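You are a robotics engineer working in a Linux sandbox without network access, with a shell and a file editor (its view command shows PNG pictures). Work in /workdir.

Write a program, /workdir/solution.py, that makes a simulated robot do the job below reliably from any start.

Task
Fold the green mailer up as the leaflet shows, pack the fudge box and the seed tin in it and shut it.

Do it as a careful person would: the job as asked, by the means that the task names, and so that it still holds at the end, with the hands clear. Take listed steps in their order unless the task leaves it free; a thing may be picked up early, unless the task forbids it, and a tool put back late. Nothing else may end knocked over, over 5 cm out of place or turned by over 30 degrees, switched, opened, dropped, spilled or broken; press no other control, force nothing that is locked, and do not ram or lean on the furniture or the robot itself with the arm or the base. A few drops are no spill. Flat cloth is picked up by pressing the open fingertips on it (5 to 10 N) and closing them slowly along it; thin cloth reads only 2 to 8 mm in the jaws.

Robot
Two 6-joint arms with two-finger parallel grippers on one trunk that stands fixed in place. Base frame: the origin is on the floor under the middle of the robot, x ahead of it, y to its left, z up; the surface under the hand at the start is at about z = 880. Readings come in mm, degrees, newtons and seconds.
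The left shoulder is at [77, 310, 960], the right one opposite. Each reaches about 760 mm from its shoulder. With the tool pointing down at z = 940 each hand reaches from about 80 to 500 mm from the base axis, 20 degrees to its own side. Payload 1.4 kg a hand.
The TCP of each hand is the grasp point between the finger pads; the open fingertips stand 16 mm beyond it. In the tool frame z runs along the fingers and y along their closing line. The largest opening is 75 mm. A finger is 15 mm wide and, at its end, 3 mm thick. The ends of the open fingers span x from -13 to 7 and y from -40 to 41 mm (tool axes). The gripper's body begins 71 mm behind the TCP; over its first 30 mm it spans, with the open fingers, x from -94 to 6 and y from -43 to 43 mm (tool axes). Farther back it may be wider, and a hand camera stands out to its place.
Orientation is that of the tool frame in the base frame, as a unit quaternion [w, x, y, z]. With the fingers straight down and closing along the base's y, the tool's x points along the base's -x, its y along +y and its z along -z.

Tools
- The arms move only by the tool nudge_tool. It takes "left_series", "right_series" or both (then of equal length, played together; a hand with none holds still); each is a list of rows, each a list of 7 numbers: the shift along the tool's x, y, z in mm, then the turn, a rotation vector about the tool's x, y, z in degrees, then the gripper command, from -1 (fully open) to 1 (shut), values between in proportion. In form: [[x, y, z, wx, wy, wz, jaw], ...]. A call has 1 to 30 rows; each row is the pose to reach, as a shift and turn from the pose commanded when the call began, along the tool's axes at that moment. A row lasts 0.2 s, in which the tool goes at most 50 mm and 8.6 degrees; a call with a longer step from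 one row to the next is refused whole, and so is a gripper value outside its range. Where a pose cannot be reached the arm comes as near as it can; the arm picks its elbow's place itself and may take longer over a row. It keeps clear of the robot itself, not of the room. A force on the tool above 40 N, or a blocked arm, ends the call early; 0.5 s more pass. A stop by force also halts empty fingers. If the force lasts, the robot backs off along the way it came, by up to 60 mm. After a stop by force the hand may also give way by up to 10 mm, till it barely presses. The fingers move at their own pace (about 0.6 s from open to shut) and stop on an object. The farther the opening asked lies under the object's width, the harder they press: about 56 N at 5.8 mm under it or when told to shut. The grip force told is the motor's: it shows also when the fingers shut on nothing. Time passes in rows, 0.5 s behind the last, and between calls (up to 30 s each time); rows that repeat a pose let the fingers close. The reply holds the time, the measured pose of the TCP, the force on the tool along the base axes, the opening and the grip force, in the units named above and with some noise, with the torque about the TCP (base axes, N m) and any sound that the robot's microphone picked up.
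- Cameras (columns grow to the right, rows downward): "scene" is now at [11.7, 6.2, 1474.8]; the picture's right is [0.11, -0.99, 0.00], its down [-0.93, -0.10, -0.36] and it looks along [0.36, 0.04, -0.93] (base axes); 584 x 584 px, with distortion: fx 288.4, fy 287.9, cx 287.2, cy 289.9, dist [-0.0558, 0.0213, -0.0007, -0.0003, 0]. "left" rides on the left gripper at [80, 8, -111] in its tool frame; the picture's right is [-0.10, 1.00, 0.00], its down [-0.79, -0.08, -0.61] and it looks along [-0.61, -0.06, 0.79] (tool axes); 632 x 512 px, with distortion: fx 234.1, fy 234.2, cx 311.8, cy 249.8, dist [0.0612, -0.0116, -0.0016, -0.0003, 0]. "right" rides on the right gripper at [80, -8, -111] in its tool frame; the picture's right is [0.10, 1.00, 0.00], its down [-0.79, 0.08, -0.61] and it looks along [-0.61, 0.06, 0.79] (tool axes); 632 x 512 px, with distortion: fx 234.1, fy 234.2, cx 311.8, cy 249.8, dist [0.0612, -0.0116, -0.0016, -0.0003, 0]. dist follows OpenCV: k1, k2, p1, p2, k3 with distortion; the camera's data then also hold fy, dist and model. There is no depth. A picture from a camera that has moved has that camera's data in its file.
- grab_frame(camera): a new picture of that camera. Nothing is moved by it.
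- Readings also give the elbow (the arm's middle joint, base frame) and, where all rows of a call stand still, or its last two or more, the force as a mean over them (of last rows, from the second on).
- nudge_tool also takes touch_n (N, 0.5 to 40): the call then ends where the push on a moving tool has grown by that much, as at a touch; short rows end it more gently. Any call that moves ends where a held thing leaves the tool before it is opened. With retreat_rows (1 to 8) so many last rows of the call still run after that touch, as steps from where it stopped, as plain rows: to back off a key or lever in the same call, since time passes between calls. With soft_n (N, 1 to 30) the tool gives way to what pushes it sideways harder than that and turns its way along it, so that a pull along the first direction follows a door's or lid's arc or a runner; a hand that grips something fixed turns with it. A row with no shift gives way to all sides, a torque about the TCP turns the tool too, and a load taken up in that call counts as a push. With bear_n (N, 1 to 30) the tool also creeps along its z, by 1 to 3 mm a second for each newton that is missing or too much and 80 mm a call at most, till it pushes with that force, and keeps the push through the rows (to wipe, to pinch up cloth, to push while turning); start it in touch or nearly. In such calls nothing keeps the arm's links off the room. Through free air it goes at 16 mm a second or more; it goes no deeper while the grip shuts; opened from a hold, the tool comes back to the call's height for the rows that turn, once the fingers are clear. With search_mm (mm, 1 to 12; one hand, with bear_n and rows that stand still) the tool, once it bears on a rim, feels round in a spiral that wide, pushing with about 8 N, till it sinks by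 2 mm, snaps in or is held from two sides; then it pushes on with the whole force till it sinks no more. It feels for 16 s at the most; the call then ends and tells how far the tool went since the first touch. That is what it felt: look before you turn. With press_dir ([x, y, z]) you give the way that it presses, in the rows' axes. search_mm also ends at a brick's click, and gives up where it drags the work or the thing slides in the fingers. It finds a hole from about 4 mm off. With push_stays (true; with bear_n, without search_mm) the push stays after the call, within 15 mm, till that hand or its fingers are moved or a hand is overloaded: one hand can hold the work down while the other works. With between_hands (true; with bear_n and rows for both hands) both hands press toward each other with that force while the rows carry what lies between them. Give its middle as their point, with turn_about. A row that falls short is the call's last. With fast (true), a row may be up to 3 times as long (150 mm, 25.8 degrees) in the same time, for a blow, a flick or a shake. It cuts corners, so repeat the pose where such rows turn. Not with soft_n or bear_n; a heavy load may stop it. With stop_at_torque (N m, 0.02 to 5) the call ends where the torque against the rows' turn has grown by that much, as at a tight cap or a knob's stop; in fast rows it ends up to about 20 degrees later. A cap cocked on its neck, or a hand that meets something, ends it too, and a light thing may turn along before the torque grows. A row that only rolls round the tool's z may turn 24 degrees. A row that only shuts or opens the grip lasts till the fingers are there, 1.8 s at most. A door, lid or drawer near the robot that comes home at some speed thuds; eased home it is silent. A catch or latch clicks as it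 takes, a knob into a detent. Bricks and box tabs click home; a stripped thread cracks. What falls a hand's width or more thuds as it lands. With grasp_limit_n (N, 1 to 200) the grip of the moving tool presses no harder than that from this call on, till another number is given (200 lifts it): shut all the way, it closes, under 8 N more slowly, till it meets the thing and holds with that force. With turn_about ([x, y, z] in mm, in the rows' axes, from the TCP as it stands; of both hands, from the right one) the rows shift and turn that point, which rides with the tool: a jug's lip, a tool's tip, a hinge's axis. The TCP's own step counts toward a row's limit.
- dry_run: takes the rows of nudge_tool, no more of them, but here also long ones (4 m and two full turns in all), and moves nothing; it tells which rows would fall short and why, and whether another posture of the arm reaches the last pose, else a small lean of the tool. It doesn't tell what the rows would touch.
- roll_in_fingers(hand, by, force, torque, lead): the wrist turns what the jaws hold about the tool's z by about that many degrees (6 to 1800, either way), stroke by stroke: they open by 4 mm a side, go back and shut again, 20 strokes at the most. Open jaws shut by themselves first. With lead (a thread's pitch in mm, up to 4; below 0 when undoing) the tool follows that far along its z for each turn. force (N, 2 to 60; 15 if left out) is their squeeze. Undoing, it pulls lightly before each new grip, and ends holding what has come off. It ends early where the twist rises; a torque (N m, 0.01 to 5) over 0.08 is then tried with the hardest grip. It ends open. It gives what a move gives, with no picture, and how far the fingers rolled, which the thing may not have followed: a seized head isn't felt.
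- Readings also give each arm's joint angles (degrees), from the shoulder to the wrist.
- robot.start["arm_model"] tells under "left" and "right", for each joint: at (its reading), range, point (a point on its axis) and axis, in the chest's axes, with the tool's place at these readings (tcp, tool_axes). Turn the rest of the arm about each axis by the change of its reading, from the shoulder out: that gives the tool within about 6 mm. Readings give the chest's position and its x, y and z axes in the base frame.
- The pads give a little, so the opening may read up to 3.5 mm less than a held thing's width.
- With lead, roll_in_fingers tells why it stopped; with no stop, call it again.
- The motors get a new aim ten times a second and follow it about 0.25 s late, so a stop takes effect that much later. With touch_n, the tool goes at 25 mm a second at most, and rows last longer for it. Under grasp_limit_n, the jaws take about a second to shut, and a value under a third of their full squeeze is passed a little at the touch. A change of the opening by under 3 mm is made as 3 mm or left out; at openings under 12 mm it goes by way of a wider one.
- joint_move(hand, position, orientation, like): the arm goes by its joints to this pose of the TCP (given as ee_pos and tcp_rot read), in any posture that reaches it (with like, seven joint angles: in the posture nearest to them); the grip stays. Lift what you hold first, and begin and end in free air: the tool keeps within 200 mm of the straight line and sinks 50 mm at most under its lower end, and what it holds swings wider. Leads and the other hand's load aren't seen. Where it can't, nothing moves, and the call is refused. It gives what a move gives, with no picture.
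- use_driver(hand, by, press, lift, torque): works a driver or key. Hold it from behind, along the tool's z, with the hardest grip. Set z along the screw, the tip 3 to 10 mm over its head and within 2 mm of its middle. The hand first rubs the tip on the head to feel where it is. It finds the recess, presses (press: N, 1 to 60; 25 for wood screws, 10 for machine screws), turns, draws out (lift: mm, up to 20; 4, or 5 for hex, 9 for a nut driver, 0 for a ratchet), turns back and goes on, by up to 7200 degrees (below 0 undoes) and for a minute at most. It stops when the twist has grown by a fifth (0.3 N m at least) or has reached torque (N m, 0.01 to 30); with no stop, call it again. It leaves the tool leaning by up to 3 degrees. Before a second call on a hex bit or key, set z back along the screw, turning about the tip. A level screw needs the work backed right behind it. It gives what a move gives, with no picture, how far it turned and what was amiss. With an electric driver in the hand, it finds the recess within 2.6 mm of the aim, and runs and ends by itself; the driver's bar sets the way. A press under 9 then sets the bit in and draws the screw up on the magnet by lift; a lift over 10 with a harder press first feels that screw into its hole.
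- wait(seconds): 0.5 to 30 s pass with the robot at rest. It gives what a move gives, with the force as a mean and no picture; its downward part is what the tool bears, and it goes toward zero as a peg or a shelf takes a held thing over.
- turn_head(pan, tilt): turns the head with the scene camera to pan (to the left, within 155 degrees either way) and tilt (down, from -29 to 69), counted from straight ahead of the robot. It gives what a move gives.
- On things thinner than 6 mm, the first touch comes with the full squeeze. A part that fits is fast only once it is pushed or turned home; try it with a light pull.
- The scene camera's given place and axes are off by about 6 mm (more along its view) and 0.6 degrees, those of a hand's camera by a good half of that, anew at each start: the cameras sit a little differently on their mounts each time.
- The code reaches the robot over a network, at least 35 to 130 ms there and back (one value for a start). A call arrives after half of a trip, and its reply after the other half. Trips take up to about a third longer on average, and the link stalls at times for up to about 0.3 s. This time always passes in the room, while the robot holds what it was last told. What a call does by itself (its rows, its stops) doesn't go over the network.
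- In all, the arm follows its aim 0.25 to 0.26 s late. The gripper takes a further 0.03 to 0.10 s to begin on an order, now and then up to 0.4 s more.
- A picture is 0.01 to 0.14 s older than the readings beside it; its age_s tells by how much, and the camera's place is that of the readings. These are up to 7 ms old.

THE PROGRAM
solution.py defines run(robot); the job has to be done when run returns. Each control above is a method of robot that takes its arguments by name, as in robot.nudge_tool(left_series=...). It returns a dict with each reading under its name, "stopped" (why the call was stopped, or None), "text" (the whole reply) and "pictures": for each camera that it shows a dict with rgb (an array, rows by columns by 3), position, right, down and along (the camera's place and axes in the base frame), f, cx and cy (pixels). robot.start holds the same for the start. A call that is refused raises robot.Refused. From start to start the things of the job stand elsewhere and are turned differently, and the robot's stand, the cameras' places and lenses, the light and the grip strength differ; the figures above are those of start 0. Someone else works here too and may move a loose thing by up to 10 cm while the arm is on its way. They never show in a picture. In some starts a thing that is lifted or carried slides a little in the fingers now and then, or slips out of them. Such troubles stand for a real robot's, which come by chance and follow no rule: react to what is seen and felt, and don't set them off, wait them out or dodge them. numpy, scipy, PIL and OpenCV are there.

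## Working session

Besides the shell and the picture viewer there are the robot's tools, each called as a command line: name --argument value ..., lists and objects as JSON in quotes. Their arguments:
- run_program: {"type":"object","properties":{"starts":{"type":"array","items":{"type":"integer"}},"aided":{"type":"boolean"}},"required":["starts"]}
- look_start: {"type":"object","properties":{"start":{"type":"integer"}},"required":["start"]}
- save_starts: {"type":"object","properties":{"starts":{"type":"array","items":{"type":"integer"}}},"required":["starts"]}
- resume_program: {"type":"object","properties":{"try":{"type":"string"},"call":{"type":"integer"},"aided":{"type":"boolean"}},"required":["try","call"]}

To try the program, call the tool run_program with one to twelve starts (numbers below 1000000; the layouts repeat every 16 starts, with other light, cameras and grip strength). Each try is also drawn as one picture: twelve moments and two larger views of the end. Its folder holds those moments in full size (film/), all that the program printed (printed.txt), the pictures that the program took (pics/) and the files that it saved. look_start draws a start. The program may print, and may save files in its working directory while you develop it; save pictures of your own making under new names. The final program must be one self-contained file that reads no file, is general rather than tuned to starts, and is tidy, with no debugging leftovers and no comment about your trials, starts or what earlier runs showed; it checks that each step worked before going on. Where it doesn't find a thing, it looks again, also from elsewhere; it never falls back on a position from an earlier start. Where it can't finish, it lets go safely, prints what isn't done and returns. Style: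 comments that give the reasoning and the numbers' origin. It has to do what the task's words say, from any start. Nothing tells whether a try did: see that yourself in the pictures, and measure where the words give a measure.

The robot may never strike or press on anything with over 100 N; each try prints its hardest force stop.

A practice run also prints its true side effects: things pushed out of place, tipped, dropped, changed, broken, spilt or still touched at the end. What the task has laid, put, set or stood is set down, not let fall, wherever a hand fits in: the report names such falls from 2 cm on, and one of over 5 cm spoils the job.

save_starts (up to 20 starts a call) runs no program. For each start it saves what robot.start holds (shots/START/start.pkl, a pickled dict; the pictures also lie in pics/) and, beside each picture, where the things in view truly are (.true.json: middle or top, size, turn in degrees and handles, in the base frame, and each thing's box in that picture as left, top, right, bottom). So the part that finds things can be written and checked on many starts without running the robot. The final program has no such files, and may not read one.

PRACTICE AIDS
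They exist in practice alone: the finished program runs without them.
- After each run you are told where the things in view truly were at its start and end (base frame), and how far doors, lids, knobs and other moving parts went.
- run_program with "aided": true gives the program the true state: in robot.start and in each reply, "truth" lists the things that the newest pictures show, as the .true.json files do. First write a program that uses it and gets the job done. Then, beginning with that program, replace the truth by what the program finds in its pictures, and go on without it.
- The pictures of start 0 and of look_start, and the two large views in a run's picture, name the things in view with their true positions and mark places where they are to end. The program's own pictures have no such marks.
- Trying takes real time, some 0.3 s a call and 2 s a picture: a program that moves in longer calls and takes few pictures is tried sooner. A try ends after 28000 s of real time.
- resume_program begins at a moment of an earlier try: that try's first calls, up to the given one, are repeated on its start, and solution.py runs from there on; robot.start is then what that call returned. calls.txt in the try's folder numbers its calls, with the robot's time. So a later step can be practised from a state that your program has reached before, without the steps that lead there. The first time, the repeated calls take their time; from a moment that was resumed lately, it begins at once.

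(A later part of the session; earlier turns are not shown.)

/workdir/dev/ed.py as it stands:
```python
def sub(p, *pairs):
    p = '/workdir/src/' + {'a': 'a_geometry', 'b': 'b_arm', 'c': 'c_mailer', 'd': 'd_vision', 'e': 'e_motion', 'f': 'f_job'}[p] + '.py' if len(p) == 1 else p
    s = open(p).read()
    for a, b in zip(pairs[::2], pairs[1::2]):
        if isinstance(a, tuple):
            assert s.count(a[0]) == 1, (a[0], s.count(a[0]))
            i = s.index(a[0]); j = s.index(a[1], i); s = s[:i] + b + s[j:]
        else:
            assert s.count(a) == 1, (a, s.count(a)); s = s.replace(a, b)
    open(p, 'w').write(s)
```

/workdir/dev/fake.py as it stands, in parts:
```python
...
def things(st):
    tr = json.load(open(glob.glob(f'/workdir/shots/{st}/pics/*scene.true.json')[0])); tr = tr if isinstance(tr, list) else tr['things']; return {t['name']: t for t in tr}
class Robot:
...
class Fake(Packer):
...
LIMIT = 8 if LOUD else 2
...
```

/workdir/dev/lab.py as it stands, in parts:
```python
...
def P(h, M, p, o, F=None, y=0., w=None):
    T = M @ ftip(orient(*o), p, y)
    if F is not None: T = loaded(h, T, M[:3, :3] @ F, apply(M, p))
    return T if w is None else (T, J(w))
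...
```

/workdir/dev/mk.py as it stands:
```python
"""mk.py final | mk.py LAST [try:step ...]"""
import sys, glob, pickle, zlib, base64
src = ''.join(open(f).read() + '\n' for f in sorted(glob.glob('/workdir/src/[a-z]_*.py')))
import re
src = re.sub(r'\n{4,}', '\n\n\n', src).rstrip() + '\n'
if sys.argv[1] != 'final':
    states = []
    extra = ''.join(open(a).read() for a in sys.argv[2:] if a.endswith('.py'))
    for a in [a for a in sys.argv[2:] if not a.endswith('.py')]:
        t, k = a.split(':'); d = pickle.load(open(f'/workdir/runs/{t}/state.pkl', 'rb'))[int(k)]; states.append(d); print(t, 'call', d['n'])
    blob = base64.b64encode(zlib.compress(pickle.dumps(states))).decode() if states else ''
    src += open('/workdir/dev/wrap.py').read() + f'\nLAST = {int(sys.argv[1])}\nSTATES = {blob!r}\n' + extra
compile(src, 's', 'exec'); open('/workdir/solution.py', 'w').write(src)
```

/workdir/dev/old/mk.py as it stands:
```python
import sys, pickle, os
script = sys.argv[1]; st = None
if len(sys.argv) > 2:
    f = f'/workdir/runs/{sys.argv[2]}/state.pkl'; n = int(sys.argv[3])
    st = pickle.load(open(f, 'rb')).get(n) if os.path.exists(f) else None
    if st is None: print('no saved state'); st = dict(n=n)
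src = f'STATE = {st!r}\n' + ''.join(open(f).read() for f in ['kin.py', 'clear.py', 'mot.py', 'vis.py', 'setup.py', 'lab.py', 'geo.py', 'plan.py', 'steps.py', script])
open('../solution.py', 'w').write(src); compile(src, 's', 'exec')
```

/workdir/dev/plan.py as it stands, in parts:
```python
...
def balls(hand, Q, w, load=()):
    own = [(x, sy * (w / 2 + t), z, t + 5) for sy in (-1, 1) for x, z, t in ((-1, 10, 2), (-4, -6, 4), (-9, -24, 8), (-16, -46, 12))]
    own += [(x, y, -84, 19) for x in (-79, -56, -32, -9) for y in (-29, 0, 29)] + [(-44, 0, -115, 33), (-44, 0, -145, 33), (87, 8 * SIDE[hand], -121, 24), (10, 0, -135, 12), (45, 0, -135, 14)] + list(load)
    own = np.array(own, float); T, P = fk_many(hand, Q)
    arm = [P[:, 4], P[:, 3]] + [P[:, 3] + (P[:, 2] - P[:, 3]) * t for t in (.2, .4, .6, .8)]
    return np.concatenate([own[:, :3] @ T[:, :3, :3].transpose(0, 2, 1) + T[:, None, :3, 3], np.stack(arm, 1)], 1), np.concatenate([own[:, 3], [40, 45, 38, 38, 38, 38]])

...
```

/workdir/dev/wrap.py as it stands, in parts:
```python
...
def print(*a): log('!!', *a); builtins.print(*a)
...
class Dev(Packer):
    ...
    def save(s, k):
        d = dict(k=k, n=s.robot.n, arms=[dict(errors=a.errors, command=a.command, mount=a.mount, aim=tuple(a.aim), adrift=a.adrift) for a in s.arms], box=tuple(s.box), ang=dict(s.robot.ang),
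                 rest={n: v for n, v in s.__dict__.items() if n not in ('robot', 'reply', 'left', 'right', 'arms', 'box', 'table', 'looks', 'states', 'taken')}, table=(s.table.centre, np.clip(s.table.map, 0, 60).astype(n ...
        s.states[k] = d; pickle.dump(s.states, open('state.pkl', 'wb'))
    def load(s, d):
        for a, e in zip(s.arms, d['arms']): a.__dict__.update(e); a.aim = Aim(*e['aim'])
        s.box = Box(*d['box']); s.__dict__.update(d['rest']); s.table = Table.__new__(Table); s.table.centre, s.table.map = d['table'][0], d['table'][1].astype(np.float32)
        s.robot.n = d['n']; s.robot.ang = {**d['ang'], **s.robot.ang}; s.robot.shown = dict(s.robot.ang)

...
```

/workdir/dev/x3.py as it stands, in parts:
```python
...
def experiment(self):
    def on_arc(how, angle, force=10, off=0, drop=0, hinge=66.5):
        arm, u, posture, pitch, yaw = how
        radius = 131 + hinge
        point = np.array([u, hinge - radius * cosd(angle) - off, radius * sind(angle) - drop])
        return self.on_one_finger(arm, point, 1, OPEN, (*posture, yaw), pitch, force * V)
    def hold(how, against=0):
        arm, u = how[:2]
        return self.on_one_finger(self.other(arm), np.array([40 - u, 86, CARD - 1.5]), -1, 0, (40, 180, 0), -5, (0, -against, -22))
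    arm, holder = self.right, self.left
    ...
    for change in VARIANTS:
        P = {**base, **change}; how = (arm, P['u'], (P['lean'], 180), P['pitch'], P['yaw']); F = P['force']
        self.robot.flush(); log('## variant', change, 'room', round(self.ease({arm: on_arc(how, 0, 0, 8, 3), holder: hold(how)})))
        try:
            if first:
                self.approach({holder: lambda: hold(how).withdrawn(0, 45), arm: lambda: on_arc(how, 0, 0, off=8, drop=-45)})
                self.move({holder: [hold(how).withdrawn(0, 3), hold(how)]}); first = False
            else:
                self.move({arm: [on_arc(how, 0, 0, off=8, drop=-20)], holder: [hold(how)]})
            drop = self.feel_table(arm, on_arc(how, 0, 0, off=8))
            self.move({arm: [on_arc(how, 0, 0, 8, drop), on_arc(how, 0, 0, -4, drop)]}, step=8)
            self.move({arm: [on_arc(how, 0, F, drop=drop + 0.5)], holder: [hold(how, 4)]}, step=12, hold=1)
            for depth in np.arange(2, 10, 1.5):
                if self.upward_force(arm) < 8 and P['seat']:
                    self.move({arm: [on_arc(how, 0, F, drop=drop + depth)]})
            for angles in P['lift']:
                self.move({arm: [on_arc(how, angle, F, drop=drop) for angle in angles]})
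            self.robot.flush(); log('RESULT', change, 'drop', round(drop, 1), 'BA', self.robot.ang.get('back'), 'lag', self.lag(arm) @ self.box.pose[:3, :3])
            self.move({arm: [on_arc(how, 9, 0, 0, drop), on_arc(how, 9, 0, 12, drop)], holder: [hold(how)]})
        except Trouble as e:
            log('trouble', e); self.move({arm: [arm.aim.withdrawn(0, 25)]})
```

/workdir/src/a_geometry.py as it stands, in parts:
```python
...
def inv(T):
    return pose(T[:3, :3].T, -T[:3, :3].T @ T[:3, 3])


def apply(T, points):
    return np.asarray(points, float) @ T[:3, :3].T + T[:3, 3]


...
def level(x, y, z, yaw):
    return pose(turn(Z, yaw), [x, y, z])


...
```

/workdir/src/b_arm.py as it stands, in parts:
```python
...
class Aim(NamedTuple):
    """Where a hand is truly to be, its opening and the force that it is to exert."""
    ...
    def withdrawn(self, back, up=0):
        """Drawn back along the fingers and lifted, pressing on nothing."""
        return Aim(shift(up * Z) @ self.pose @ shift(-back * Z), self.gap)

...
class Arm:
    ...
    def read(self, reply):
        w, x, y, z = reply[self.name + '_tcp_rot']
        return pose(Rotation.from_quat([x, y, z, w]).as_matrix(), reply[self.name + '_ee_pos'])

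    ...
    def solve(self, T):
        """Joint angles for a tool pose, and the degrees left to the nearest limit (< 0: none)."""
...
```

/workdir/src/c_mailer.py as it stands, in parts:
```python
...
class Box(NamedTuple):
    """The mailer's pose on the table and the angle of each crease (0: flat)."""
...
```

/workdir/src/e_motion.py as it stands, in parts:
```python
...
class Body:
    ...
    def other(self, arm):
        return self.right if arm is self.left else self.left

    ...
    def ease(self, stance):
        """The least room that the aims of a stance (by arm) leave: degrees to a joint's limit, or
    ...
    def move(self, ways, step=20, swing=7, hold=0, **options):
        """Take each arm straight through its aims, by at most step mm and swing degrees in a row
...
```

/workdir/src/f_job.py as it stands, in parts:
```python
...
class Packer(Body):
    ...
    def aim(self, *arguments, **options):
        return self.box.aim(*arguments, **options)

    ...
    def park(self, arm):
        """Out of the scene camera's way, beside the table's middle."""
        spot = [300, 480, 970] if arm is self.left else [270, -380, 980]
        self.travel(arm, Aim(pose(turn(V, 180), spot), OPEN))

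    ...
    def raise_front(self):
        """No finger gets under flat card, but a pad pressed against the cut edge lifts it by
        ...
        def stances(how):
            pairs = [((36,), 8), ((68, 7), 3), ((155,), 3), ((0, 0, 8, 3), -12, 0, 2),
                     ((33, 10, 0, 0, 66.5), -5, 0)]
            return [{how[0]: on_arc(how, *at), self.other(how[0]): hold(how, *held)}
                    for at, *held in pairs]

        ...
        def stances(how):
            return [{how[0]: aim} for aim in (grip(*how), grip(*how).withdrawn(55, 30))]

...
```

```bash
cd /workdir/dev; d=$(ls -d ../runs/* | tail -1); grep -E 'RESULT|trouble|>>' $d/log.txt | cut -c1-200; grep -v 'travel:\|feel_table' $d/log.txt | sed 's/<run//; s/experiment:/e/' | cut -c1-170 | head -34
```

```text
RESULT {} drop 1.1 BA 10.5 lag [0.4 3.8 1.2]
RESULT {} drop 1.2 BA 10.8 lag [-0.4  4.2  2.4]
RESULT {'lift': [(0,), (0.5, 1.5, 3, 6, 9, 12)]} drop 1.2 BA 11.0 lag [-0.9  4.7  3.6]
RESULT {'lift': [(0.5, 1.5), (3, 6, 9, 12)]} drop 1.0 BA 10.9 lag [-0.8  4.8  2.1]
RESULT {'lift': [(0, 0.2, 0.4, 0.7, 1, 1.5, 2, 3, 4.5, 6, 9, 12)]} drop 1.1 BA 10.5 lag [-0.6  5.2  1. ]
RESULT {'seat': 0} drop 1.0 BA 10.7 lag [-0.8  5.5  1.5]
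RESULT {'pitch': 12} drop 0.9 BA 10.3 lag [0.8 5.3 1.1]
RESULT {'yaw': 9} drop 1.2 BA 10.8 lag [0.2 5.3 1.9]
RESULT {'force': 6} drop 1.2 BA 10.7 lag [-1.2  4.7  0.5]
RESULT {'lean': 40} drop 1.0 BA 10.5 lag [-0.3  5.6  1.4]
RESULT {'pitch': 3} drop 1.3 BA 10.8 lag [-0.2  6.8  2. ]
RESULT {} drop 1.1 BA 10.8 lag [0.2 6.9 1.6]
## variant {} room 21
   look 33 approach moved[-0.6 -0.3 -0.2] err[2.3 0.7 0. ] 7s
[34 46] e1800 l[-7.0 81.8 0.5] d[7.0 4.2 5.4] F[-3.1 -1.3 26.0] w0.0 M[331 84 742]-59
[39 51] e1804 r[38.0 -92.8 6.5] d[0.0 3.0 -0.4] F[0.0 -3.9 -0.7] w75.2
[40 53] e1805 l[-7.6 77.1 -1.1] d[7.6 8.9 7.0] F[-4.7 2.6 26.5] w0.0 r[38.0 -89.5 8.2] d[0.1 -4.3 -2.6] F[-0.4 -4.6 -3.2] w75.2
[41 53] e1808 r[38.2 -89.5 7.8] d[-0.2 -4.3 -3.7] F[-0.2 -9.5 0.5] w75.2
[42 54] e1808 r[38.1 -89.7 7.1] d[-0.1 -4.1 -4.5] F[0.9 -10.9 2.2] w75.2
[43 55] e1808 r[38.1 -89.9 6.8] d[-0.1 -3.9 -5.7] F[1.2 -11.1 5.8] w75.2
[44 56] e1808 r[38.3 -89.8 6.5] d[-0.2 -4.0 -6.9] F[2.0 -12.3 9.8] w75.2 M[332 84 742]-59
[45 58] e1810 r[38.4 -85.6 48.4] d[-0.4 -3.8 -1.2] F[-0.1 -7.9 -1.5] w75.2 M[333 84 754]-59/11 FR=4.1 LOW=1.9 BA=10.5 ROW=1.8
RESULT {} drop 1.1 BA 10.5 lag [0.4 3.8 1.2]
[46 59] e1812 l[-5.8 80.9 1.6] d[5.8 5.1 4.3] F[-4.8 -1.1 26.4] w0.0 r[38.1 -103.5 36.1] d[-0.1 0.2 0.9] F[0.0 2.0 0.1] w75.2 M[332 84 742]-59 FR=0.4 LOW=0.1 BA=0.1 ROW=0
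## variant {} room 20
[47 60] e1802 l[-5.8 80.9 1.6] d[5.8 5.1 4.3] F[-5.0 -0.4 26.8] w0.0 r[37.6 -101.7 27.9] d[0.5 -0.0 -0.7] F[0.3 -0.3 1.2] w75.2
[53 65] e1804 r[37.4 -92.6 6.2] d[0.6 2.8 -0.2] F[-0.8 -4.9 2.9] w75.2 FR=0.2
[54 67] e1805 l[-6.9 78.4 0.9] d[6.9 7.6 5.0] F[-3.5 0.9 25.0] w0.0 r[37.1 -89.4 7.7] d[0.9 -4.3 -2.2] F[-0.7 -3.7 -0.2] w75.2
[55 67] e1808 r[37.1 -89.5 7.5] d[1.0 -4.2 -3.5] F[0.3 -4.6 0.9] w75.2
[56 68] e1808 r[37.1 -89.7 7.3] d[1.0 -4.0 -4.8] F[1.7 -5.0 3.5] w75.2
[57 69] e1808 r[37.3 -89.8 6.6] d[0.8 -4.0 -5.7] F[0.7 -8.3 9.4] w75.2
[58 71] e1810 r[37.6 -85.3 49.4] d[0.4 -4.2 -2.4] F[-0.1 -7.7 -3.2] w75.2 M[333 84 754]-59/11 FR=4.1 LOW=1.9 BA=10.8 ROW=1.8
RESULT {} drop 1.2 BA 10.8 lag [-0.4  4.2  2.4]
[59 72] e1812 l[-5.7 81.2 2.0] d[5.7 4.8 3.9] F[-4.4 -0.7 26.3] w0.0 r[38.6 -103.0 36.4] d[-0.5 -0.3 0.4] F[0.6 4.4 -2.0] w75.2 M[332 84 742]-59 FR=0.4 LOW=0.1 BA=0.1 ROW
## variant {'lift': [(0,), (0.5, 1.5, 3, 6, 9, 12)]} room 20
[60 73] e1802 l[-5.7 81.2 2.0] d[5.7 4.8 3.9] F[-4.2 -0.0 25.8] w0.0 r[38.2 -101.8 29.1] d[-0.1 0.1 -1.9] F[0.5 0.2 1.5] w75.2
[67 79] e1804 r[36.5 -92.4 6.2] d[1.6 2.6 -0.3] F[0.2 -4.2 1.0] w75.2
[68 80] e1805 l[-6.7 78.6 1.4] d[6.7 7.4 4.5] F[-4.4 0.9 24.1] w0.0 r[36.5 -89.2 7.9] d[1.5 -4.5 -2.4] F[0.3 -6.3 -2.4] w75.2
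[69 81] e1808 r[36.7 -89.2 7.7] d[1.4 -4.6 -3.8] F[0.4 -9.6 -0.5] w75.2
[70 82] e1808 r[36.6 -89.4 7.2] d[1.5 -4.4 -4.7] F[-0.0 -9.3 4.8] w75.2 FR=0.1
[71 83] e1808 r[36.8 -89.3 7.1] d[1.3 -4.5 -6.1] F[-0.5 -11.0 5.3] w75.2
[72 84] e1808 r[36.7 -89.6 6.9] d[1.4 -4.2 -7.4] F[0.7 -8.1 8.6] w75.2
[73 84] e1810 r[36.7 -88.9 8.7] d[1.3 -4.9 -2.8] F[-0.3 -4.8 -2.2] w75.2 BA=0.3
[74 86] e1810 r[37.2 -84.8 50.6] d[0.9 -4.7 -3.6] F[-1.4 -7.8 -2.9] w75.2 M[333 84 754]-58/11 FR=4.1 LOW=2.0 BA=11.0 ROW=1.9
RESULT {'lift': [(0,), (0.5, 1.5, 3, 6, 9, 12)]} drop 1.2 BA 11.0 lag [-0.9  4.7  3.6]
[75 88] e1812 l[-5.1 81.7 2.0] d[5.1 4.3 3.9] F[-5.2 -1.1 26.7] w0.0 r[37.8 -103.4 36.5] d[0.2 0.0 0.3] F[-0.4 4.7 -2.3] w75.2 M[332 83 742]-58 FR=0.4 LOW=0.1 BA=0.1 ROW=
```

```bash
cd /workdir/dev; diff <(sed -n '/def raise_front/,/def raise_back/p' ../runs/066_start19/solution.py) <(sed -n '/def raise_front/,/def raise_back/p' ../src/f_job.py); sed -n '44,46p;50,56p' ../runs/066_start19/calls.txt | cut -c1-300; cat g1x.py; (echo "FINE = 0.15"; cat g1x.py) > /tmp/x.py;  python3 mk.py 0 066_start19:0 /tmp/x.py
```

```text
44 61.4 s nudge_tool
45 65.8 s nudge_tool
46 67.0 s nudge_tool
50 74.5 s nudge_tool
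51 74.5 s grab_frame
52 74.6 s grab_frame
53 74.7 s grab_frame
54 78.1 s nudge_tool
55 79.9 s nudge_tool
56 80.0 s grab_frame
GOES = 1
066_start19 call 28
```

resume_program --try "066_start19" --call 28 --aided true

```text
start 19: the program ran to its end; ended at 69 s after 25 calls; force stops 0; side effects: none; picture: runs/069_start19/film.png
truly, at the start (base frame, mm): green mailer middle [331.0, 84.0, 741.0], turned -59.0 degrees; fudge box middle [416.0, -285.0, 759.0], turned 120.0 degrees; green mailer inside top [335.0, 86.0, 743.0], turned -59.0 degrees; seed tin middle [505.0, -240.0, 758.0], turned 113.0 degrees; coffee bean beaker middle [340.0, -650.0, 920.0], turned 90.0 degrees; sponge middle [485.0, -555.0, 896.0]; green mailer front wall middle [247.0, 33.0, 741.0], turned to 0.0 degrees (shut 90.0, open 0.0); green mailer left front ear middle [178.0, 149.0, 741.0], turned to -0.0 degrees (shut 90.0, open 0.0); green mailer left outer wall middle [258.0, 204.0, 741.0], turned to 0.0 degrees (shut 90.0, open 0.0); green mailer left wall top middle [240.0, 235.0, 741.0], turned to 0.0 degrees (shut 90.0, open 0.0); green mailer back wall middle [416.0, 135.0, 741.0], turned to -0.0 degrees (shut 90.0, open 0.0); green mailer left inner wall middle [221.0, 265.0, 741.0], turned to 0.0 degrees (shut 90.0, open 0.0); green mailer left back ear middle [345.0, 250.0, 741.0], turned to 0.0 degrees (shut 90.0, open 0.0); green mailer right front ear middle [318.0, -82.0, 741.0], turned to -0.0 degrees (shut 90.0, open 0.0); green mailer right outer wall middle [404.0, -37.0, 741.0], turned to 0.0 degrees (shut 90.0, open 0.0); green mailer right wall top middle [423.0, -67.0, 741.0], turned to 0.0 degrees (shut 90.0, open 0.0)
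truly, at the end (base frame, mm): green mailer middle [331.0, 84.0, 742.0], turned -59.0 degrees; fudge box middle [416.0, -285.0, 759.0], turned 120.0 degrees; green mailer inside top [335.0, 86.0, 743.0], turned -59.0 degrees; seed tin middle [505.0, -240.0, 758.0], turned 113.0 degrees; green mailer right front ear middle [318.0, -82.0, 742.0], turned to 0.0 degrees (shut 90.0, open 0.0); green mailer right inner wall middle [441.0, -98.0, 742.0], turned to -0.0 degrees (shut 90.0, open 0.0); green mailer right wall top middle [423.0, -68.0, 742.0], turned to -0.0 degrees (shut 90.0, open 0.0); green mailer right outer wall middle [404.0, -37.0, 742.0], turned to 0.0 degrees (shut 90.0, open 0.0); green mailer left wall top middle [239.0, 235.0, 742.0], turned to -0.1 degrees (shut 90.0, open 0.0); green mailer left outer wall middle [258.0, 204.0, 742.0], turned to 0.1 degrees (shut 90.0, open 0.0); green mailer left inner wall middle [221.0, 265.0, 742.0], turned to -0.0 degrees (shut 90.0, open 0.0); green mailer left back ear middle [345.0, 250.0, 742.0], turned to 0.0 degrees (shut 90.0, open 0.0); gift board middle [460.0, -263.0, 744.0], turned 117.0 degrees; green mailer left front ear middle [178.0, 148.0, 742.0], turned to 0.4 degrees (shut 90.0, open 0.0); green mailer right back ear middle [485.0, 19.0, 742.0], turned to 0.0 degrees (shut 90.0, open 0.0); green mailer front wall middle [247.0, 32.0, 742.0], turned to -0.3 degrees (shut 90.0, open 0.0)
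truly, parts that move: green mailer front wall turns from 90 (shut) to 0 (open) degrees: 0 at the start, -0.3 to 0 on the way, -0.3 at the end; green mailer left front ear turns from 90 (shut) to 0 (open) degrees: -0 at the start, -0 to 0.4 on the way, 0.4 at the end; green mailer left outer wall turns from 90 (shut) to 0 (open) degrees: 0 at the start, 0 to 0.1 on the way, 0.1 at the end; green mailer left wall top turns from 90 (shut) to 0 (open) degrees: 0 at the start, -0.1 to 0 on the way, -0.1 at the end; green mailer back wall turns from 90 (shut) to 0 (open) degrees: -0 at the start, -0 to 0.1 on the way, 0.1 at the end; green mailer left inner wall turns from 90 (shut) to 0 (open) degrees: 0 at the start, 0 to 0 on the way, -0 at the end; green mailer left back ear turns from 90 (shut) to 0 (open) degrees: 0 at the start, 0 to 0 on the way, 0 at the end; green mailer right front ear turns from 90 (shut) to 0 (open) degrees: -0 at the start, -0 to -0 on the way, 0 at the end
raise the front wall: the finger has slipped off the edge
```

```bash
cd /workdir/dev; d=$(ls -d ../runs/* | tail -1); grep -v 'travel:' $d/log.txt | sed 's/<counted//; s/raise_front:/e/' | cut -c1-190 | head -40
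```

```text
== 0 raise the front wall from call 28 t=38
   look 33 approach moved[-0.5  0.1 -0.2] err[2.4 1.1 0. ] 7s
[34 46] e1183 l[-6.4 83.3 1.9] d[6.4 2.7 4.5] F[-2.5 -0.5 26.6] w0.0 M[331 84 742]-59
[35 47] feel_table:1028<raise_front r[38.3 -101.3 11.0] d[-0.2 -0.5 0.2] F[0.5 0.3 3.4] w75.2
[36 48] feel_table:1028<raise_front r[38.7 -101.5 8.7] d[-0.7 -0.3 0.5] F[1.1 -2.0 1.6] w75.2
[37 48] feel_table:1028<raise_front r[38.5 -100.9 7.5] d[-0.5 -0.9 -0.3] F[1.6 -0.3 1.6] w75.2
[38 49] feel_table:1028<raise_front r[38.3 -101.6 6.3] d[-0.3 -0.2 -1.1] F[-0.1 0.5 7.3] w74.8
[39 50] feel_table:1028<raise_front r[38.4 -101.6 6.0] d[-0.3 -0.2 -2.8] F[2.0 -2.5 9.9] w75.2
[40 51] e1186 r[40.1 -99.6 5.0] d[-2.0 9.8 1.0] F[0.7 -5.9 4.2] w75.2
[41 53] e1188 l[-7.0 79.3 1.7] d[7.0 6.7 4.6] F[-2.4 4.0 24.4] w0.0 r[39.5 -90.3 7.2] d[-1.4 -3.4 -1.7] F[0.5 -7.2 -0.3] w75.2
[42 54] e1194 r[39.4 -90.4 6.8] d[-1.4 -3.4 -2.8] F[0.9 -11.1 2.5] w75.2
[43 54] e1194 r[39.4 -90.4 7.0] d[-1.3 -3.4 -4.5] F[2.0 -11.6 6.6] w75.2
[44 55] e1194 r[39.1 -90.4 6.8] d[-1.1 -3.4 -5.7] F[3.4 -12.8 8.0] w75.2
!! raise the front wall: the finger has slipped off the edge
[45 60] e1195 r[36.4 -21.5 127.3] d[1.7 -40.4 -13.7] F[-0.1 -3.6 0.0] w75.2 FR=-0.3
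[46 61]  l[1.7 83.5 7.6] d[-1.7 2.5 -1.3] F[1.0 0.7 -1.0] w0.0 r[38.3 -60.3 114.1] d[-0.3 -1.6 -0.5] F[0.2 1.3 1.3] w75.2
[47 63] release:875 l[-39.9 102.6 50.7] d[1.3 1.4 2.9] F[0.0 -0.1 -2.4] w38.0
[48 65] release:875 r[65.9 -66.2 170.2] d[0.6 0.2 1.1] F[-0.7 0.5 -2.7] w75.2
   look 53 step moved[-0.9 -0.   0.2] err[1.5 1.  0.2] TILT=0/0 FR=-0/-0 BA=1/0 LFE=0/0 RFE=0/0 7s
FAILED RuntimeError: no more goes ['step:1734', 'step:940', 'counted:1732']
```

```bash
cd /workdir/dev; python3 - <<'E'
from ed import sub
sub('x3.py', "for angle in angles]})", "for angle in angles]}, hold=P['hold'])", "seat=1,", "seat=1, hold=0,",
"            self.move({arm: [on_arc(how, 9, 0, 0, drop)", "            self.move({arm: [on_arc(how, 12, 2, 0, drop)]})\n            self.move({arm: [on_arc(how, 9, 0, 0, drop)")
E
(echo "VARIANTS = [dict(hold=13), dict(lift=[(0.5, 1.5, 3, 6, 9, 12, 15, 18, 21, 24)]), dict(lift=[(0.5, 1.5, 3, 6, 9, 12, 15, 18, 21, 24)], hold=6), dict(lift=[(0.5, 1.5, 3, 6, 9, 12, 15, 18, 21, 24, 27, 30, 33)]), dict(lift=[(0.5, 1.5, 3, 6, 9, 12, 15, 18, 21, 24, 27, 30, 33)], hold=6)]"; cat x3.py) > /tmp/x.py; python3 mk.py 0 066_start19:0 /tmp/x.py
```

```text
066_start19 call 28
```

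resume_program --try "066_start19" --call 28 --aided true

```text
start 19: the program ran to its end; ended at 129 s after 79 calls; force stops 0; side effects: gift box back is still touched; picture: runs/070_start19/film.png
truly, at the start (base frame, mm): green mailer middle [331.0, 84.0, 741.0], turned -59.0 degrees; fudge box middle [416.0, -285.0, 759.0], turned 120.0 degrees; green mailer inside top [335.0, 86.0, 743.0], turned -59.0 degrees; seed tin middle [505.0, -240.0, 758.0], turned 113.0 degrees; coffee bean beaker middle [340.0, -650.0, 920.0], turned 90.0 degrees; sponge middle [485.0, -555.0, 896.0]; green mailer front wall middle [247.0, 33.0, 741.0], turned to 0.0 degrees (shut 90.0, open 0.0); green mailer left front ear middle [178.0, 149.0, 741.0], turned to -0.0 degrees (shut 90.0, open 0.0); green mailer left outer wall middle [258.0, 204.0, 741.0], turned to 0.0 degrees (shut 90.0, open 0.0); green mailer left wall top middle [240.0, 235.0, 741.0], turned to 0.0 degrees (shut 90.0, open 0.0); green mailer back wall middle [416.0, 135.0, 741.0], turned to -0.0 degrees (shut 90.0, open 0.0); green mailer left inner wall middle [221.0, 265.0, 741.0], turned to 0.0 degrees (shut 90.0, open 0.0); green mailer left back ear middle [345.0, 250.0, 741.0], turned to 0.0 degrees (shut 90.0, open 0.0); green mailer right front ear middle [318.0, -82.0, 741.0], turned to -0.0 degrees (shut 90.0, open 0.0); green mailer right outer wall middle [404.0, -37.0, 741.0], turned to 0.0 degrees (shut 90.0, open 0.0); green mailer right wall top middle [423.0, -67.0, 741.0], turned to 0.0 degrees (shut 90.0, open 0.0)
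truly, at the end (base frame, mm): green mailer middle [339.0, 83.0, 755.0], turned -58.0 degrees; fudge box middle [416.0, -285.0, 759.0], turned 120.0 degrees; green mailer inside top [342.0, 85.0, 756.0], turned -58.0 degrees; seed tin middle [505.0, -240.0, 758.0], turned 113.0 degrees; green mailer back wall middle [421.0, 135.0, 741.0], turned to 11.8 degrees (shut 90.0, open 0.0); green mailer front wall middle [257.0, 32.0, 776.0], turned to 1.2 degrees (shut 90.0, open 0.0); green mailer right front ear middle [330.0, -82.0, 776.0], turned to -0.1 degrees (shut 90.0, open 0.0); green mailer lid middle [504.0, 187.0, 742.0], turned to 0.2 degrees (shut 90.0, open 0.0); green mailer left back ear middle [348.0, 249.0, 742.0], turned to 0.1 degrees (shut 90.0, open 0.0); green mailer right back ear middle [492.0, 21.0, 742.0], turned to 0.0 degrees (shut 90.0, open 0.0); green mailer right outer wall middle [414.0, -36.0, 756.0], turned to 2.4 degrees (shut 90.0, open 0.0); green mailer left outer wall middle [264.0, 203.0, 756.0], turned to 2.5 degrees (shut 90.0, open 0.0); green mailer left lid wing middle [440.0, 291.0, 742.0], turned to 0.1 degrees (shut 90.0, open 0.0); green mailer left front ear middle [186.0, 146.0, 777.0], turned to 2.3 degrees (shut 90.0, open 0.0); green mailer right lid wing middle [570.0, 85.0, 742.0], turned to 0.0 degrees (shut 90.0, open 0.0); green mailer right wall top middle [434.0, -66.0, 758.0], turned to -0.0 degrees (shut 90.0, open 0.0)
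truly, parts that move: green mailer front wall turns from 90 (shut) to 0 (open) degrees: 0 at the start, -0.5 to 5.8 on the way, 1.2 at the end; green mailer left front ear turns from 90 (shut) to 0 (open) degrees: -0 at the start, -46.3 to 10.8 on the way, 2.3 at the end; green mailer left outer wall turns from 90 (shut) to 0 (open) degrees: 0 at the start, 0 to 3.4 on the way, 2.5 at the end; green mailer left wall top turns from 90 (shut) to 0 (open) degrees: 0 at the start, 0 to 0 on the way, -0 at the end; green mailer back wall turns from 90 (shut) to 0 (open) degrees: -0 at the start, -0 to 35.6 on the way, 11.8 at the end; green mailer left inner wall turns from 90 (shut) to 0 (open) degrees: 0 at the start, 0 to 0 on the way, 0 at the end; green mailer left back ear turns from 90 (shut) to 0 (open) degrees: 0 at the start, 0 to 0.1 on the way, 0.1 at the end; green mailer right front ear turns from 90 (shut) to 0 (open) degrees: -0 at the start, -0.1 to -0 on the way, -0.1 at the end
```

```bash
cd /workdir/dev; d=$(ls -d ../runs/* | tail -1); grep -B2 -E 'RESULT|trouble|>>' $d/log.txt | sed 's/<run//; s/experiment:/e/' | cut -c1-200
```

```text
[45 57] e1808 r[37.7 -89.7 6.6] d[0.4 -4.1 -6.8] F[3.5 -14.3 11.4] w75.2
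[46 61] e1810 r[38.3 -85.3 48.9] d[-0.3 -4.1 -1.6] F[-1.7 -7.0 -1.5] w75.2 M[333 84 754]-59/11 FR=4.0 LOW=1.9 BA=10.6 ROW=1.8
RESULT {'hold': 13} drop 0.9 BA 10.6 lag [0.3 4.1 1.6]
--
[59 73] e1808 r[38.6 -89.8 6.7] d[-0.5 -3.9 -5.9] F[1.1 -9.8 9.7] w75.2
[60 76] e1810 r[39.1 -72.8 87.5] d[-1.1 -3.8 -1.4] F[0.1 -11.0 -4.1] w75.2 M[337 86 767]-59/22 FR=3.9 LFE=-46.3 LOW=2.7 BA=22.4 ROW=2.4
RESULT {'lift': [(0.5, 1.5, 3, 6, 9, 12, 15, 18, 21, 24)]} drop 1.4 BA 22.4 lag [1.1 3.8 1.4]
--
[74 89] e1808 r[37.3 -88.6 6.6] d[0.7 -5.2 -7.2] F[2.1 -6.2 11.8] w75.2
[75 93] e1810 r[38.5 -67.5 89.0] d[-0.5 -9.2 -2.8] F[-1.1 -6.1 -3.2] w75.2 M[339 87 770]-58/26 FR=3.2 LFE=-42.6 LOW=2.9 BA=25.4 ROW=2.7
RESULT {'lift': [(0.5, 1.5, 3, 6, 9, 12, 15, 18, 21, 24)], 'hold': 6} drop 1.3 BA 25.4 lag [0.5 9.2 2.8]
--
[89 106] e1808 r[38.1 -85.5 6.9] d[-0.0 -8.3 -7.1] F[2.3 -12.4 10.6] w75.2 M[336 82 744]-58/2 FR=0.0 LFE=-5.4 BA=2.4
[90 109] e1810 r[37.9 -47.7 119.7] d[0.1 -14.2 -5.8] F[-0.5 -8.4 0.5] w75.2 M[347 89 780]-58/35 FR=5.4 LFE=-18.4 LOW=3.3 BA=34.7 ROW=3.0 LI=0.2
RESULT {'lift': [(0.5, 1.5, 3, 6, 9, 12, 15, 18, 21, 24, 27, 30, 33)]} drop 0.9 BA 34.7 lag [-0.1 14.2  5.8]
--
[104 122] e1808 r[37.1 -84.8 7.2] d[0.9 -8.9 -7.8] F[3.1 -11.1 10.7] w75.2
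[105 126] e1810 r[37.1 -45.1 120.9] d[0.9 -16.8 -7.4] F[0.8 -8.0 0.4] w75.2 M[348 89 781]-58/36 FR=5.1 LFE=-2.7 LOW=3.1 BA=35.6 ROW=2.9
RESULT {'lift': [(0.5, 1.5, 3, 6, 9, 12, 15, 18, 21, 24, 27, 30, 33)], 'hold': 6} drop 1.3 BA 35.6 lag [-0.9 16.8  7.4]
```

```bash
cd /workdir/dev; ls ../runs/070_start19/film ../runs/069_start19/film; python3 - <<'E'
from PIL import Image
import glob
a=sorted(glob.glob('/workdir/runs/070_start19/film/*.png')); b=sorted(glob.glob('/workdir/runs/069_start19/film/*.png'))
fs=[a[4],a[7],a[-1],b[5],b[7],b[8]]
ims=[Image.open(f).crop((180,60,460,280)).resize((700,550),Image.LANCZOS) for f in fs]
o=Image.new('RGB',(2100,1100))
for k,im in enumerate(ims): o.paste(im,(k%3*700,k//3*550))
o.save('/tmp/v.png'); print(fs)
E
```

```text
../runs/069_start19/film:
00_37s.png
01_38s.png
02_43s.png
03_43s.png
04_43s.png
05_49s.png
06_54s.png
07_60s.png
08_65s.png
09_65s.png
10_69s.png
11_69s.png

../runs/070_start19/film:
00_37s.png
01_44s.png
02_44s.png
03_54s.png
04_66s.png
05_72s.png
06_83s.png
07_88s.png
08_100s.png
09_111s.png
10_117s.png
11_129s.png
['/workdir/runs/070_start19/film/04_66s.png', '/workdir/runs/070_start19/film/07_88s.png', '/workdir/runs/070_start19/film/11_129s.png', '/workdir/runs/069_start19/film/05_49s.png', '/workdir/runs/069_start19/film/07_60s.png', '/workdir/runs/069_start19/film/08_65s.png']
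```

View /workdir/runs/070_start19/film.png

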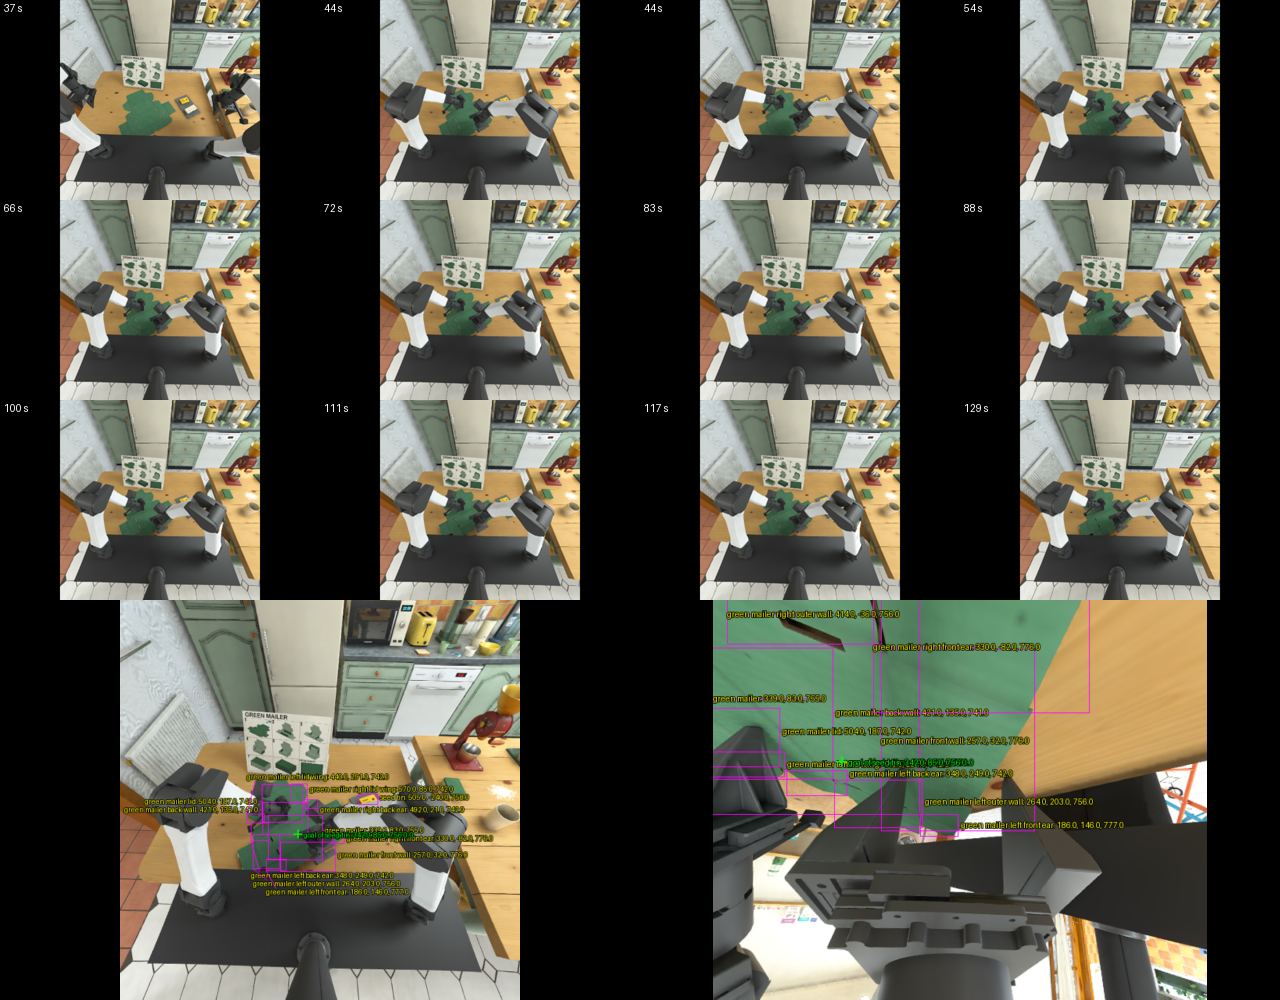

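```bash
cd /workdir/dev; export OMP_NUM_THREADS=1 OPENBLAS_NUM_THREADS=1; cat > how.py <<'E'
import sys; A=sys.argv[1:]; sys.argv=sys.argv[:1]
exec(open('fake.py').read().split("LIMIT = 8")[0]); LIMIT=-99
class Stop(Exception): pass
for st in range(16):
    if st==9: continue
    OUT=['']; p=Fake(Robot(st)); m=things(st)['green mailer']; p.box=Box(level(*m['centre'][:2],740,m['yaw']),{})
    ch=p.choose
    def choose(options,stances,*a):
        how=ch(options,stances,*a)
        if len(how)==5:
            S=stances(how); o=f'{st} {how[0].name} {how[1:]} room {[round(p.ease(s)) for s in S]}'
            h=p.other(how[0]); aim=S[3][h]; (c,),r=h.balls(h.solve(aim.pose)[0],0); c=apply(inv(p.box.pose),c)
            print(o,'holder cam',c[24],'stalk',c[23]); raise Stop
        return how
    p.choose=choose
    try:
        for a in p.arms: p.park(a)
        p.raise_front()
    except Stop: pass
E
python3 how.py
```

```text
0 right (40, (28, 180), 6, (40, 20)) room [14, 29, 16, 13, 18] holder cam [-139.2  155.8   52.2] stalk [-117.4  147.9   90.8]
1 right (85, (28, 180), 6, (40, 20)) room [14, 14, 14, 10, 15] holder cam [-94.2 155.8  52.2] stalk [-72.4 147.9  90.8]
2 right (40, (14, 0), 14, (40, 0)) room [17, 29, 16, 24, 11] holder cam [-154.7  104.    52.2] stalk [-131.5  104.    90.8]
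3 right (40, (28, 180), 6, (40, 20)) room [19, 31, 18, 13, 19] holder cam [-139.2  155.8   52.2] stalk [-117.4  147.9   90.8]
4 right (40, (40, 180), 14, (45, 0)) room [8, 9, 9, 5, 7] holder cam [-158.4  101.2   39.3] stalk [-138.6  101.6   79.7]
5 right (85, (40, 180), 6, (40, 20)) room [21, 31, 31, 10, 21] holder cam [-94.2 155.8  52.2] stalk [-72.4 147.9  90.8]
6 left (40, (14, 0), 6, (40, 0)) room [13, 17, 17, 12, 14] holder cam [154.7 104.   52.2] stalk [131.5 104.   90.8]
7 right (85, (40, 180), 6, (40, 20)) room [20, 30, 30, 11, 21] holder cam [-94.2 155.8  52.2] stalk [-72.4 147.9  90.8]
8 left (85, (14, 0), 6, (40, -10)) room [6, 16, 16, 10, 13] holder cam [110.5  76.9  52.2] stalk [87.7 80.9 90.8]
10 left (40, (14, 0), 6, (40, 0)) room [12, 20, 20, 15, 18] holder cam [154.7 104.   52.2] stalk [131.5 104.   90.8]
11 left (85, (14, 0), 6, (40, 0)) room [18, 17, 17, 12, 14] holder cam [109.7 104.   52.2] stalk [ 86.5 104.   90.8]
12 right (40, (28, 180), 6, (40, 20)) room [17, 23, 18, 17, 21] holder cam [-139.2  155.8   52.2] stalk [-117.4  147.9   90.8]
13 right (85, (28, 180), 6, (45, 0)) room [-1, 10, 6, -3, 6] holder cam [-113.4  101.2   39.3] stalk [-93.6 101.6  79.7]
14 left (40, (28, 180), 6, (40, 20)) room [14, 24, 18, 12, 20] holder cam [139.2 155.8  52.2] stalk [117.4 147.9  90.8]
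15 right (85, (40, 180), 6, (40, 20)) room [19, 27, 27, 11, 21] holder cam [-94.2 155.8  52.2] stalk [-72.4 147.9  90.8]
```

```bash
cd /workdir/dev; export OMP_NUM_THREADS=1 OPENBLAS_NUM_THREADS=1; cat > how2.py <<'E'
import sys; A=sys.argv[1:]; sys.argv=sys.argv[:1]
exec(open('fake.py').read().split("LIMIT = 8")[0]); LIMIT=-99
class Stop(Exception): pass
for d in sorted(glob.glob('/workdir/runs/066_*')):
    st=int(d.split('start')[1]); S=pickle.load(open(d+'/state.pkl','rb'))[0]
    OUT=['']; p=Fake(Robot(st%16)); p.box=Box(*S['box'])
    for a,e in zip(p.arms,S['arms']): a.__dict__.update(e); a.aim=Aim(*e['aim'])
    ch=p.choose
    def choose(options,stances,*a):
        how=ch(options,stances,*a)
        if len(how)==5:
            S=stances(how); o=f'{st} {how[0].name} {how[1:]} room {[round(p.ease(s)) for s in S]}'
            h=p.other(how[0]); aim=S[3][h]; (c,),r=h.balls(h.solve(aim.pose)[0],0); c=apply(inv(p.box.pose),c)
            print(o,'holder cam',c[24],'stalk',c[23]); raise Stop
        return how
    p.choose=choose
    try: p.raise_front()
    except Stop: pass
E
python3 how2.py
```

```text
16 right (40, (28, 180), 6, (40, 20)) room [17, 29, 13, 15, 19] holder cam [-139.2  155.8   52.2] stalk [-117.4  147.9   90.8]
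17 right (85, (45, 180), 6, (40, 0)) room [10, 25, 18, 16, 15] holder cam [-109.7  104.    52.2] stalk [-86.5 104.   90.8]
18 right (40, (14, 0), 14, (40, 0)) room [14, 28, 21, 24, 15] holder cam [-154.7  104.    52.2] stalk [-131.5  104.    90.8]
19 right (40, (28, 180), 6, (45, 20)) room [22, 22, 18, 16, 20] holder cam [-143.6  154.4   39.3] stalk [-124.9  148.    79.7]
20 right (40, (28, 180), 14, (40, 20)) room [22, 30, 13, 15, 13] holder cam [-139.2  155.8   52.2] stalk [-117.4  147.9   90.8]
22 left (40, (14, 0), 6, (40, 0)) room [17, 16, 16, 11, 13] holder cam [154.7 104.   52.2] stalk [131.5 104.   90.8]
23 right (85, (45, 180), 6, (40, 20)) room [14, 29, 29, 11, 24] holder cam [-94.2 155.8  52.2] stalk [-72.4 147.9  90.8]
26 left (40, (14, 0), 6, (40, 0)) room [16, 19, 19, 13, 16] holder cam [154.7 104.   52.2] stalk [131.5 104.   90.8]
27 left (85, (14, 0), 6, (40, 0)) room [6, 19, 19, 4, 15] holder cam [109.7 104.   52.2] stalk [ 86.5 104.   90.8]
29 right (85, (40, 180), 6, (45, 0)) room [7, 13, 13, 0, 10] holder cam [-113.4  101.2   39.3] stalk [-93.6 101.6  79.7]
30 left (40, (40, 180), 6, (40, 20)) room [11, 23, 23, 16, 21] holder cam [139.2 155.8  52.2] stalk [117.4 147.9  90.8]
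31 right (85, (45, 180), 6, (40, 20)) room [11, 28, 28, 9, 21] holder cam [-94.2 155.8  52.2] stalk [-72.4 147.9  90.8]
```

```bash
cd /workdir/dev; python3 - <<'E'
from ed import sub
sub('x3.py', "0, (40, 180, 0), -5,", "0, (P['hl'], 180, P['hy']), -5,", "seat=1,", "seat=1, hl=45, hy=20,",
"self.move({arm: [on_arc(how, 0, 0, off=8, drop=-20)], holder: [hold(how)]})", "self.move({holder: [holder.aim.withdrawn(0), holder.aim.withdrawn(0, 15), hold(how).withdrawn(0, 15), hold(how).withdrawn(0, 3)]}); self.move({arm: [on_arc(how, 0, 0, off=8, drop=-20)], holder: [hold(how)]})")
E
(echo "VARIANTS = [dict(lift=[(0.5,), (1.5,), (3,), (6, 9, 12)]), {}, dict(hl=40), dict(hy=0), {}]"; cat x3.py) > /tmp/x.py; python3 mk.py 0 066_start19:0 /tmp/x.py
```

```text
066_start19 call 28
```

resume_program --try "066_start19" --call 28 --aided true

```text
start 19: the program ran to its end; ended at 129 s after 87 calls; force stops 0; side effects: gift box back is still touched; picture: runs/071_start19/film.png
truly, at the start (base frame, mm): green mailer middle [331.0, 84.0, 741.0], turned -59.0 degrees; fudge box middle [416.0, -285.0, 759.0], turned 120.0 degrees; green mailer inside top [335.0, 86.0, 743.0], turned -59.0 degrees; seed tin middle [505.0, -240.0, 758.0], turned 113.0 degrees; coffee bean beaker middle [340.0, -650.0, 920.0], turned 90.0 degrees; sponge middle [485.0, -555.0, 896.0]; green mailer front wall middle [247.0, 33.0, 741.0], turned to 0.0 degrees (shut 90.0, open 0.0); green mailer left front ear middle [178.0, 149.0, 741.0], turned to -0.0 degrees (shut 90.0, open 0.0); green mailer left outer wall middle [258.0, 204.0, 741.0], turned to 0.0 degrees (shut 90.0, open 0.0); green mailer left wall top middle [240.0, 235.0, 741.0], turned to 0.0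 degrees (shut 90.0, open 0.0); green mailer back wall middle [416.0, 135.0, 741.0], turned to -0.0 degrees (shut 90.0, open 0.0); green mailer left inner wall middle [221.0, 265.0, 741.0], turned to 0.0 degrees (shut 90.0, open 0.0); green mailer left back ear middle [345.0, 250.0, 741.0], turned to 0.0 degrees (shut 90.0, open 0.0); green mailer right front ear middle [318.0, -82.0, 741.0], turned to -0.0 degrees (shut 90.0, open 0.0); green mailer right outer wall middle [404.0, -37.0, 741.0], turned to 0.0 degrees (shut 90.0, open 0.0); green mailer right wall top middle [423.0, -67.0, 741.0], turned to 0.0 degrees (shut 90.0, open 0.0)
truly, at the end (base frame, mm): green mailer middle [334.0, 80.0, 742.0], turned -58.0 degrees; fudge box middle [416.0, -285.0, 759.0], turned 120.0 degrees; green mailer inside top [338.0, 82.0, 743.0], turned -58.0 degrees; seed tin middle [505.0, -240.0, 758.0], turned 113.0 degrees; green mailer back wall middle [418.0, 133.0, 741.0], turned to 0.0 degrees (shut 90.0, open 0.0); green mailer front wall middle [250.0, 28.0, 742.0], turned to 0.4 degrees (shut 90.0, open 0.0); green mailer right front ear middle [322.0, -86.0, 742.0], turned to 0.0 degrees (shut 90.0, open 0.0); green mailer lid middle [501.0, 184.0, 741.0], turned to 0.0 degrees (shut 90.0, open 0.0); green mailer left back ear middle [346.0, 246.0, 742.0], turned to 0.0 degrees (shut 90.0, open 0.0); green mailer left lid wing middle [439.0, 288.0, 742.0], turned to 0.0 degrees (shut 90.0, open 0.0); green mailer right outer wall middle [408.0, -40.0, 742.0], turned to 0.1 degrees (shut 90.0, open 0.0); green mailer right back ear middle [488.0, 17.0, 742.0], turned to 0.0 degrees (shut 90.0, open 0.0); green mailer left outer wall middle [260.0, 200.0, 742.0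], turned to 0.1 degrees (shut 90.0, open 0.0); green mailer right lid wing middle [566.0, 81.0, 742.0], turned to 0.0 degrees (shut 90.0, open 0.0); green mailer right wall top middle [427.0, -70.0, 742.0], turned to -0.1 degrees (shut 90.0, open 0.0); green mailer left front ear middle [180.0, 144.0, 742.0], turned to 0.0 degrees (shut 90.0, open 0.0)
truly, parts that move: green mailer front wall turns from 90 (shut) to 0 (open) degrees: 0 at the start, 0 to 4.2 on the way, 0.4 at the end; green mailer left front ear turns from 90 (shut) to 0 (open) degrees: -0 at the start, -0.1 to -0 on the way, 0 at the end; green mailer left outer wall turns from 90 (shut) to 0 (open) degrees: 0 at the start, 0 to 1.9 on the way, 0.1 at the end; green mailer left wall top turns from 90 (shut) to 0 (open) degrees: 0 at the start, -0.1 to 0 on the way, -0.1 at the end; green mailer back wall turns from 90 (shut) to 0 (open) degrees: -0 at the start, -0 to 10.9 on the way, 0 at the end; green mailer left inner wall turns from 90 (shut) to 0 (open) degrees: 0 at the start, 0 to 0 on the way, 0 at the end; green mailer left back ear turns from 90 (shut) to 0 (open) degrees: 0 at the start, 0 to 0 on the way, 0 at the end; green mailer right front ear turns from 90 (shut) to 0 (open) degrees: -0 at the start, -0.1 to -0 on the way, 0 at the end
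```

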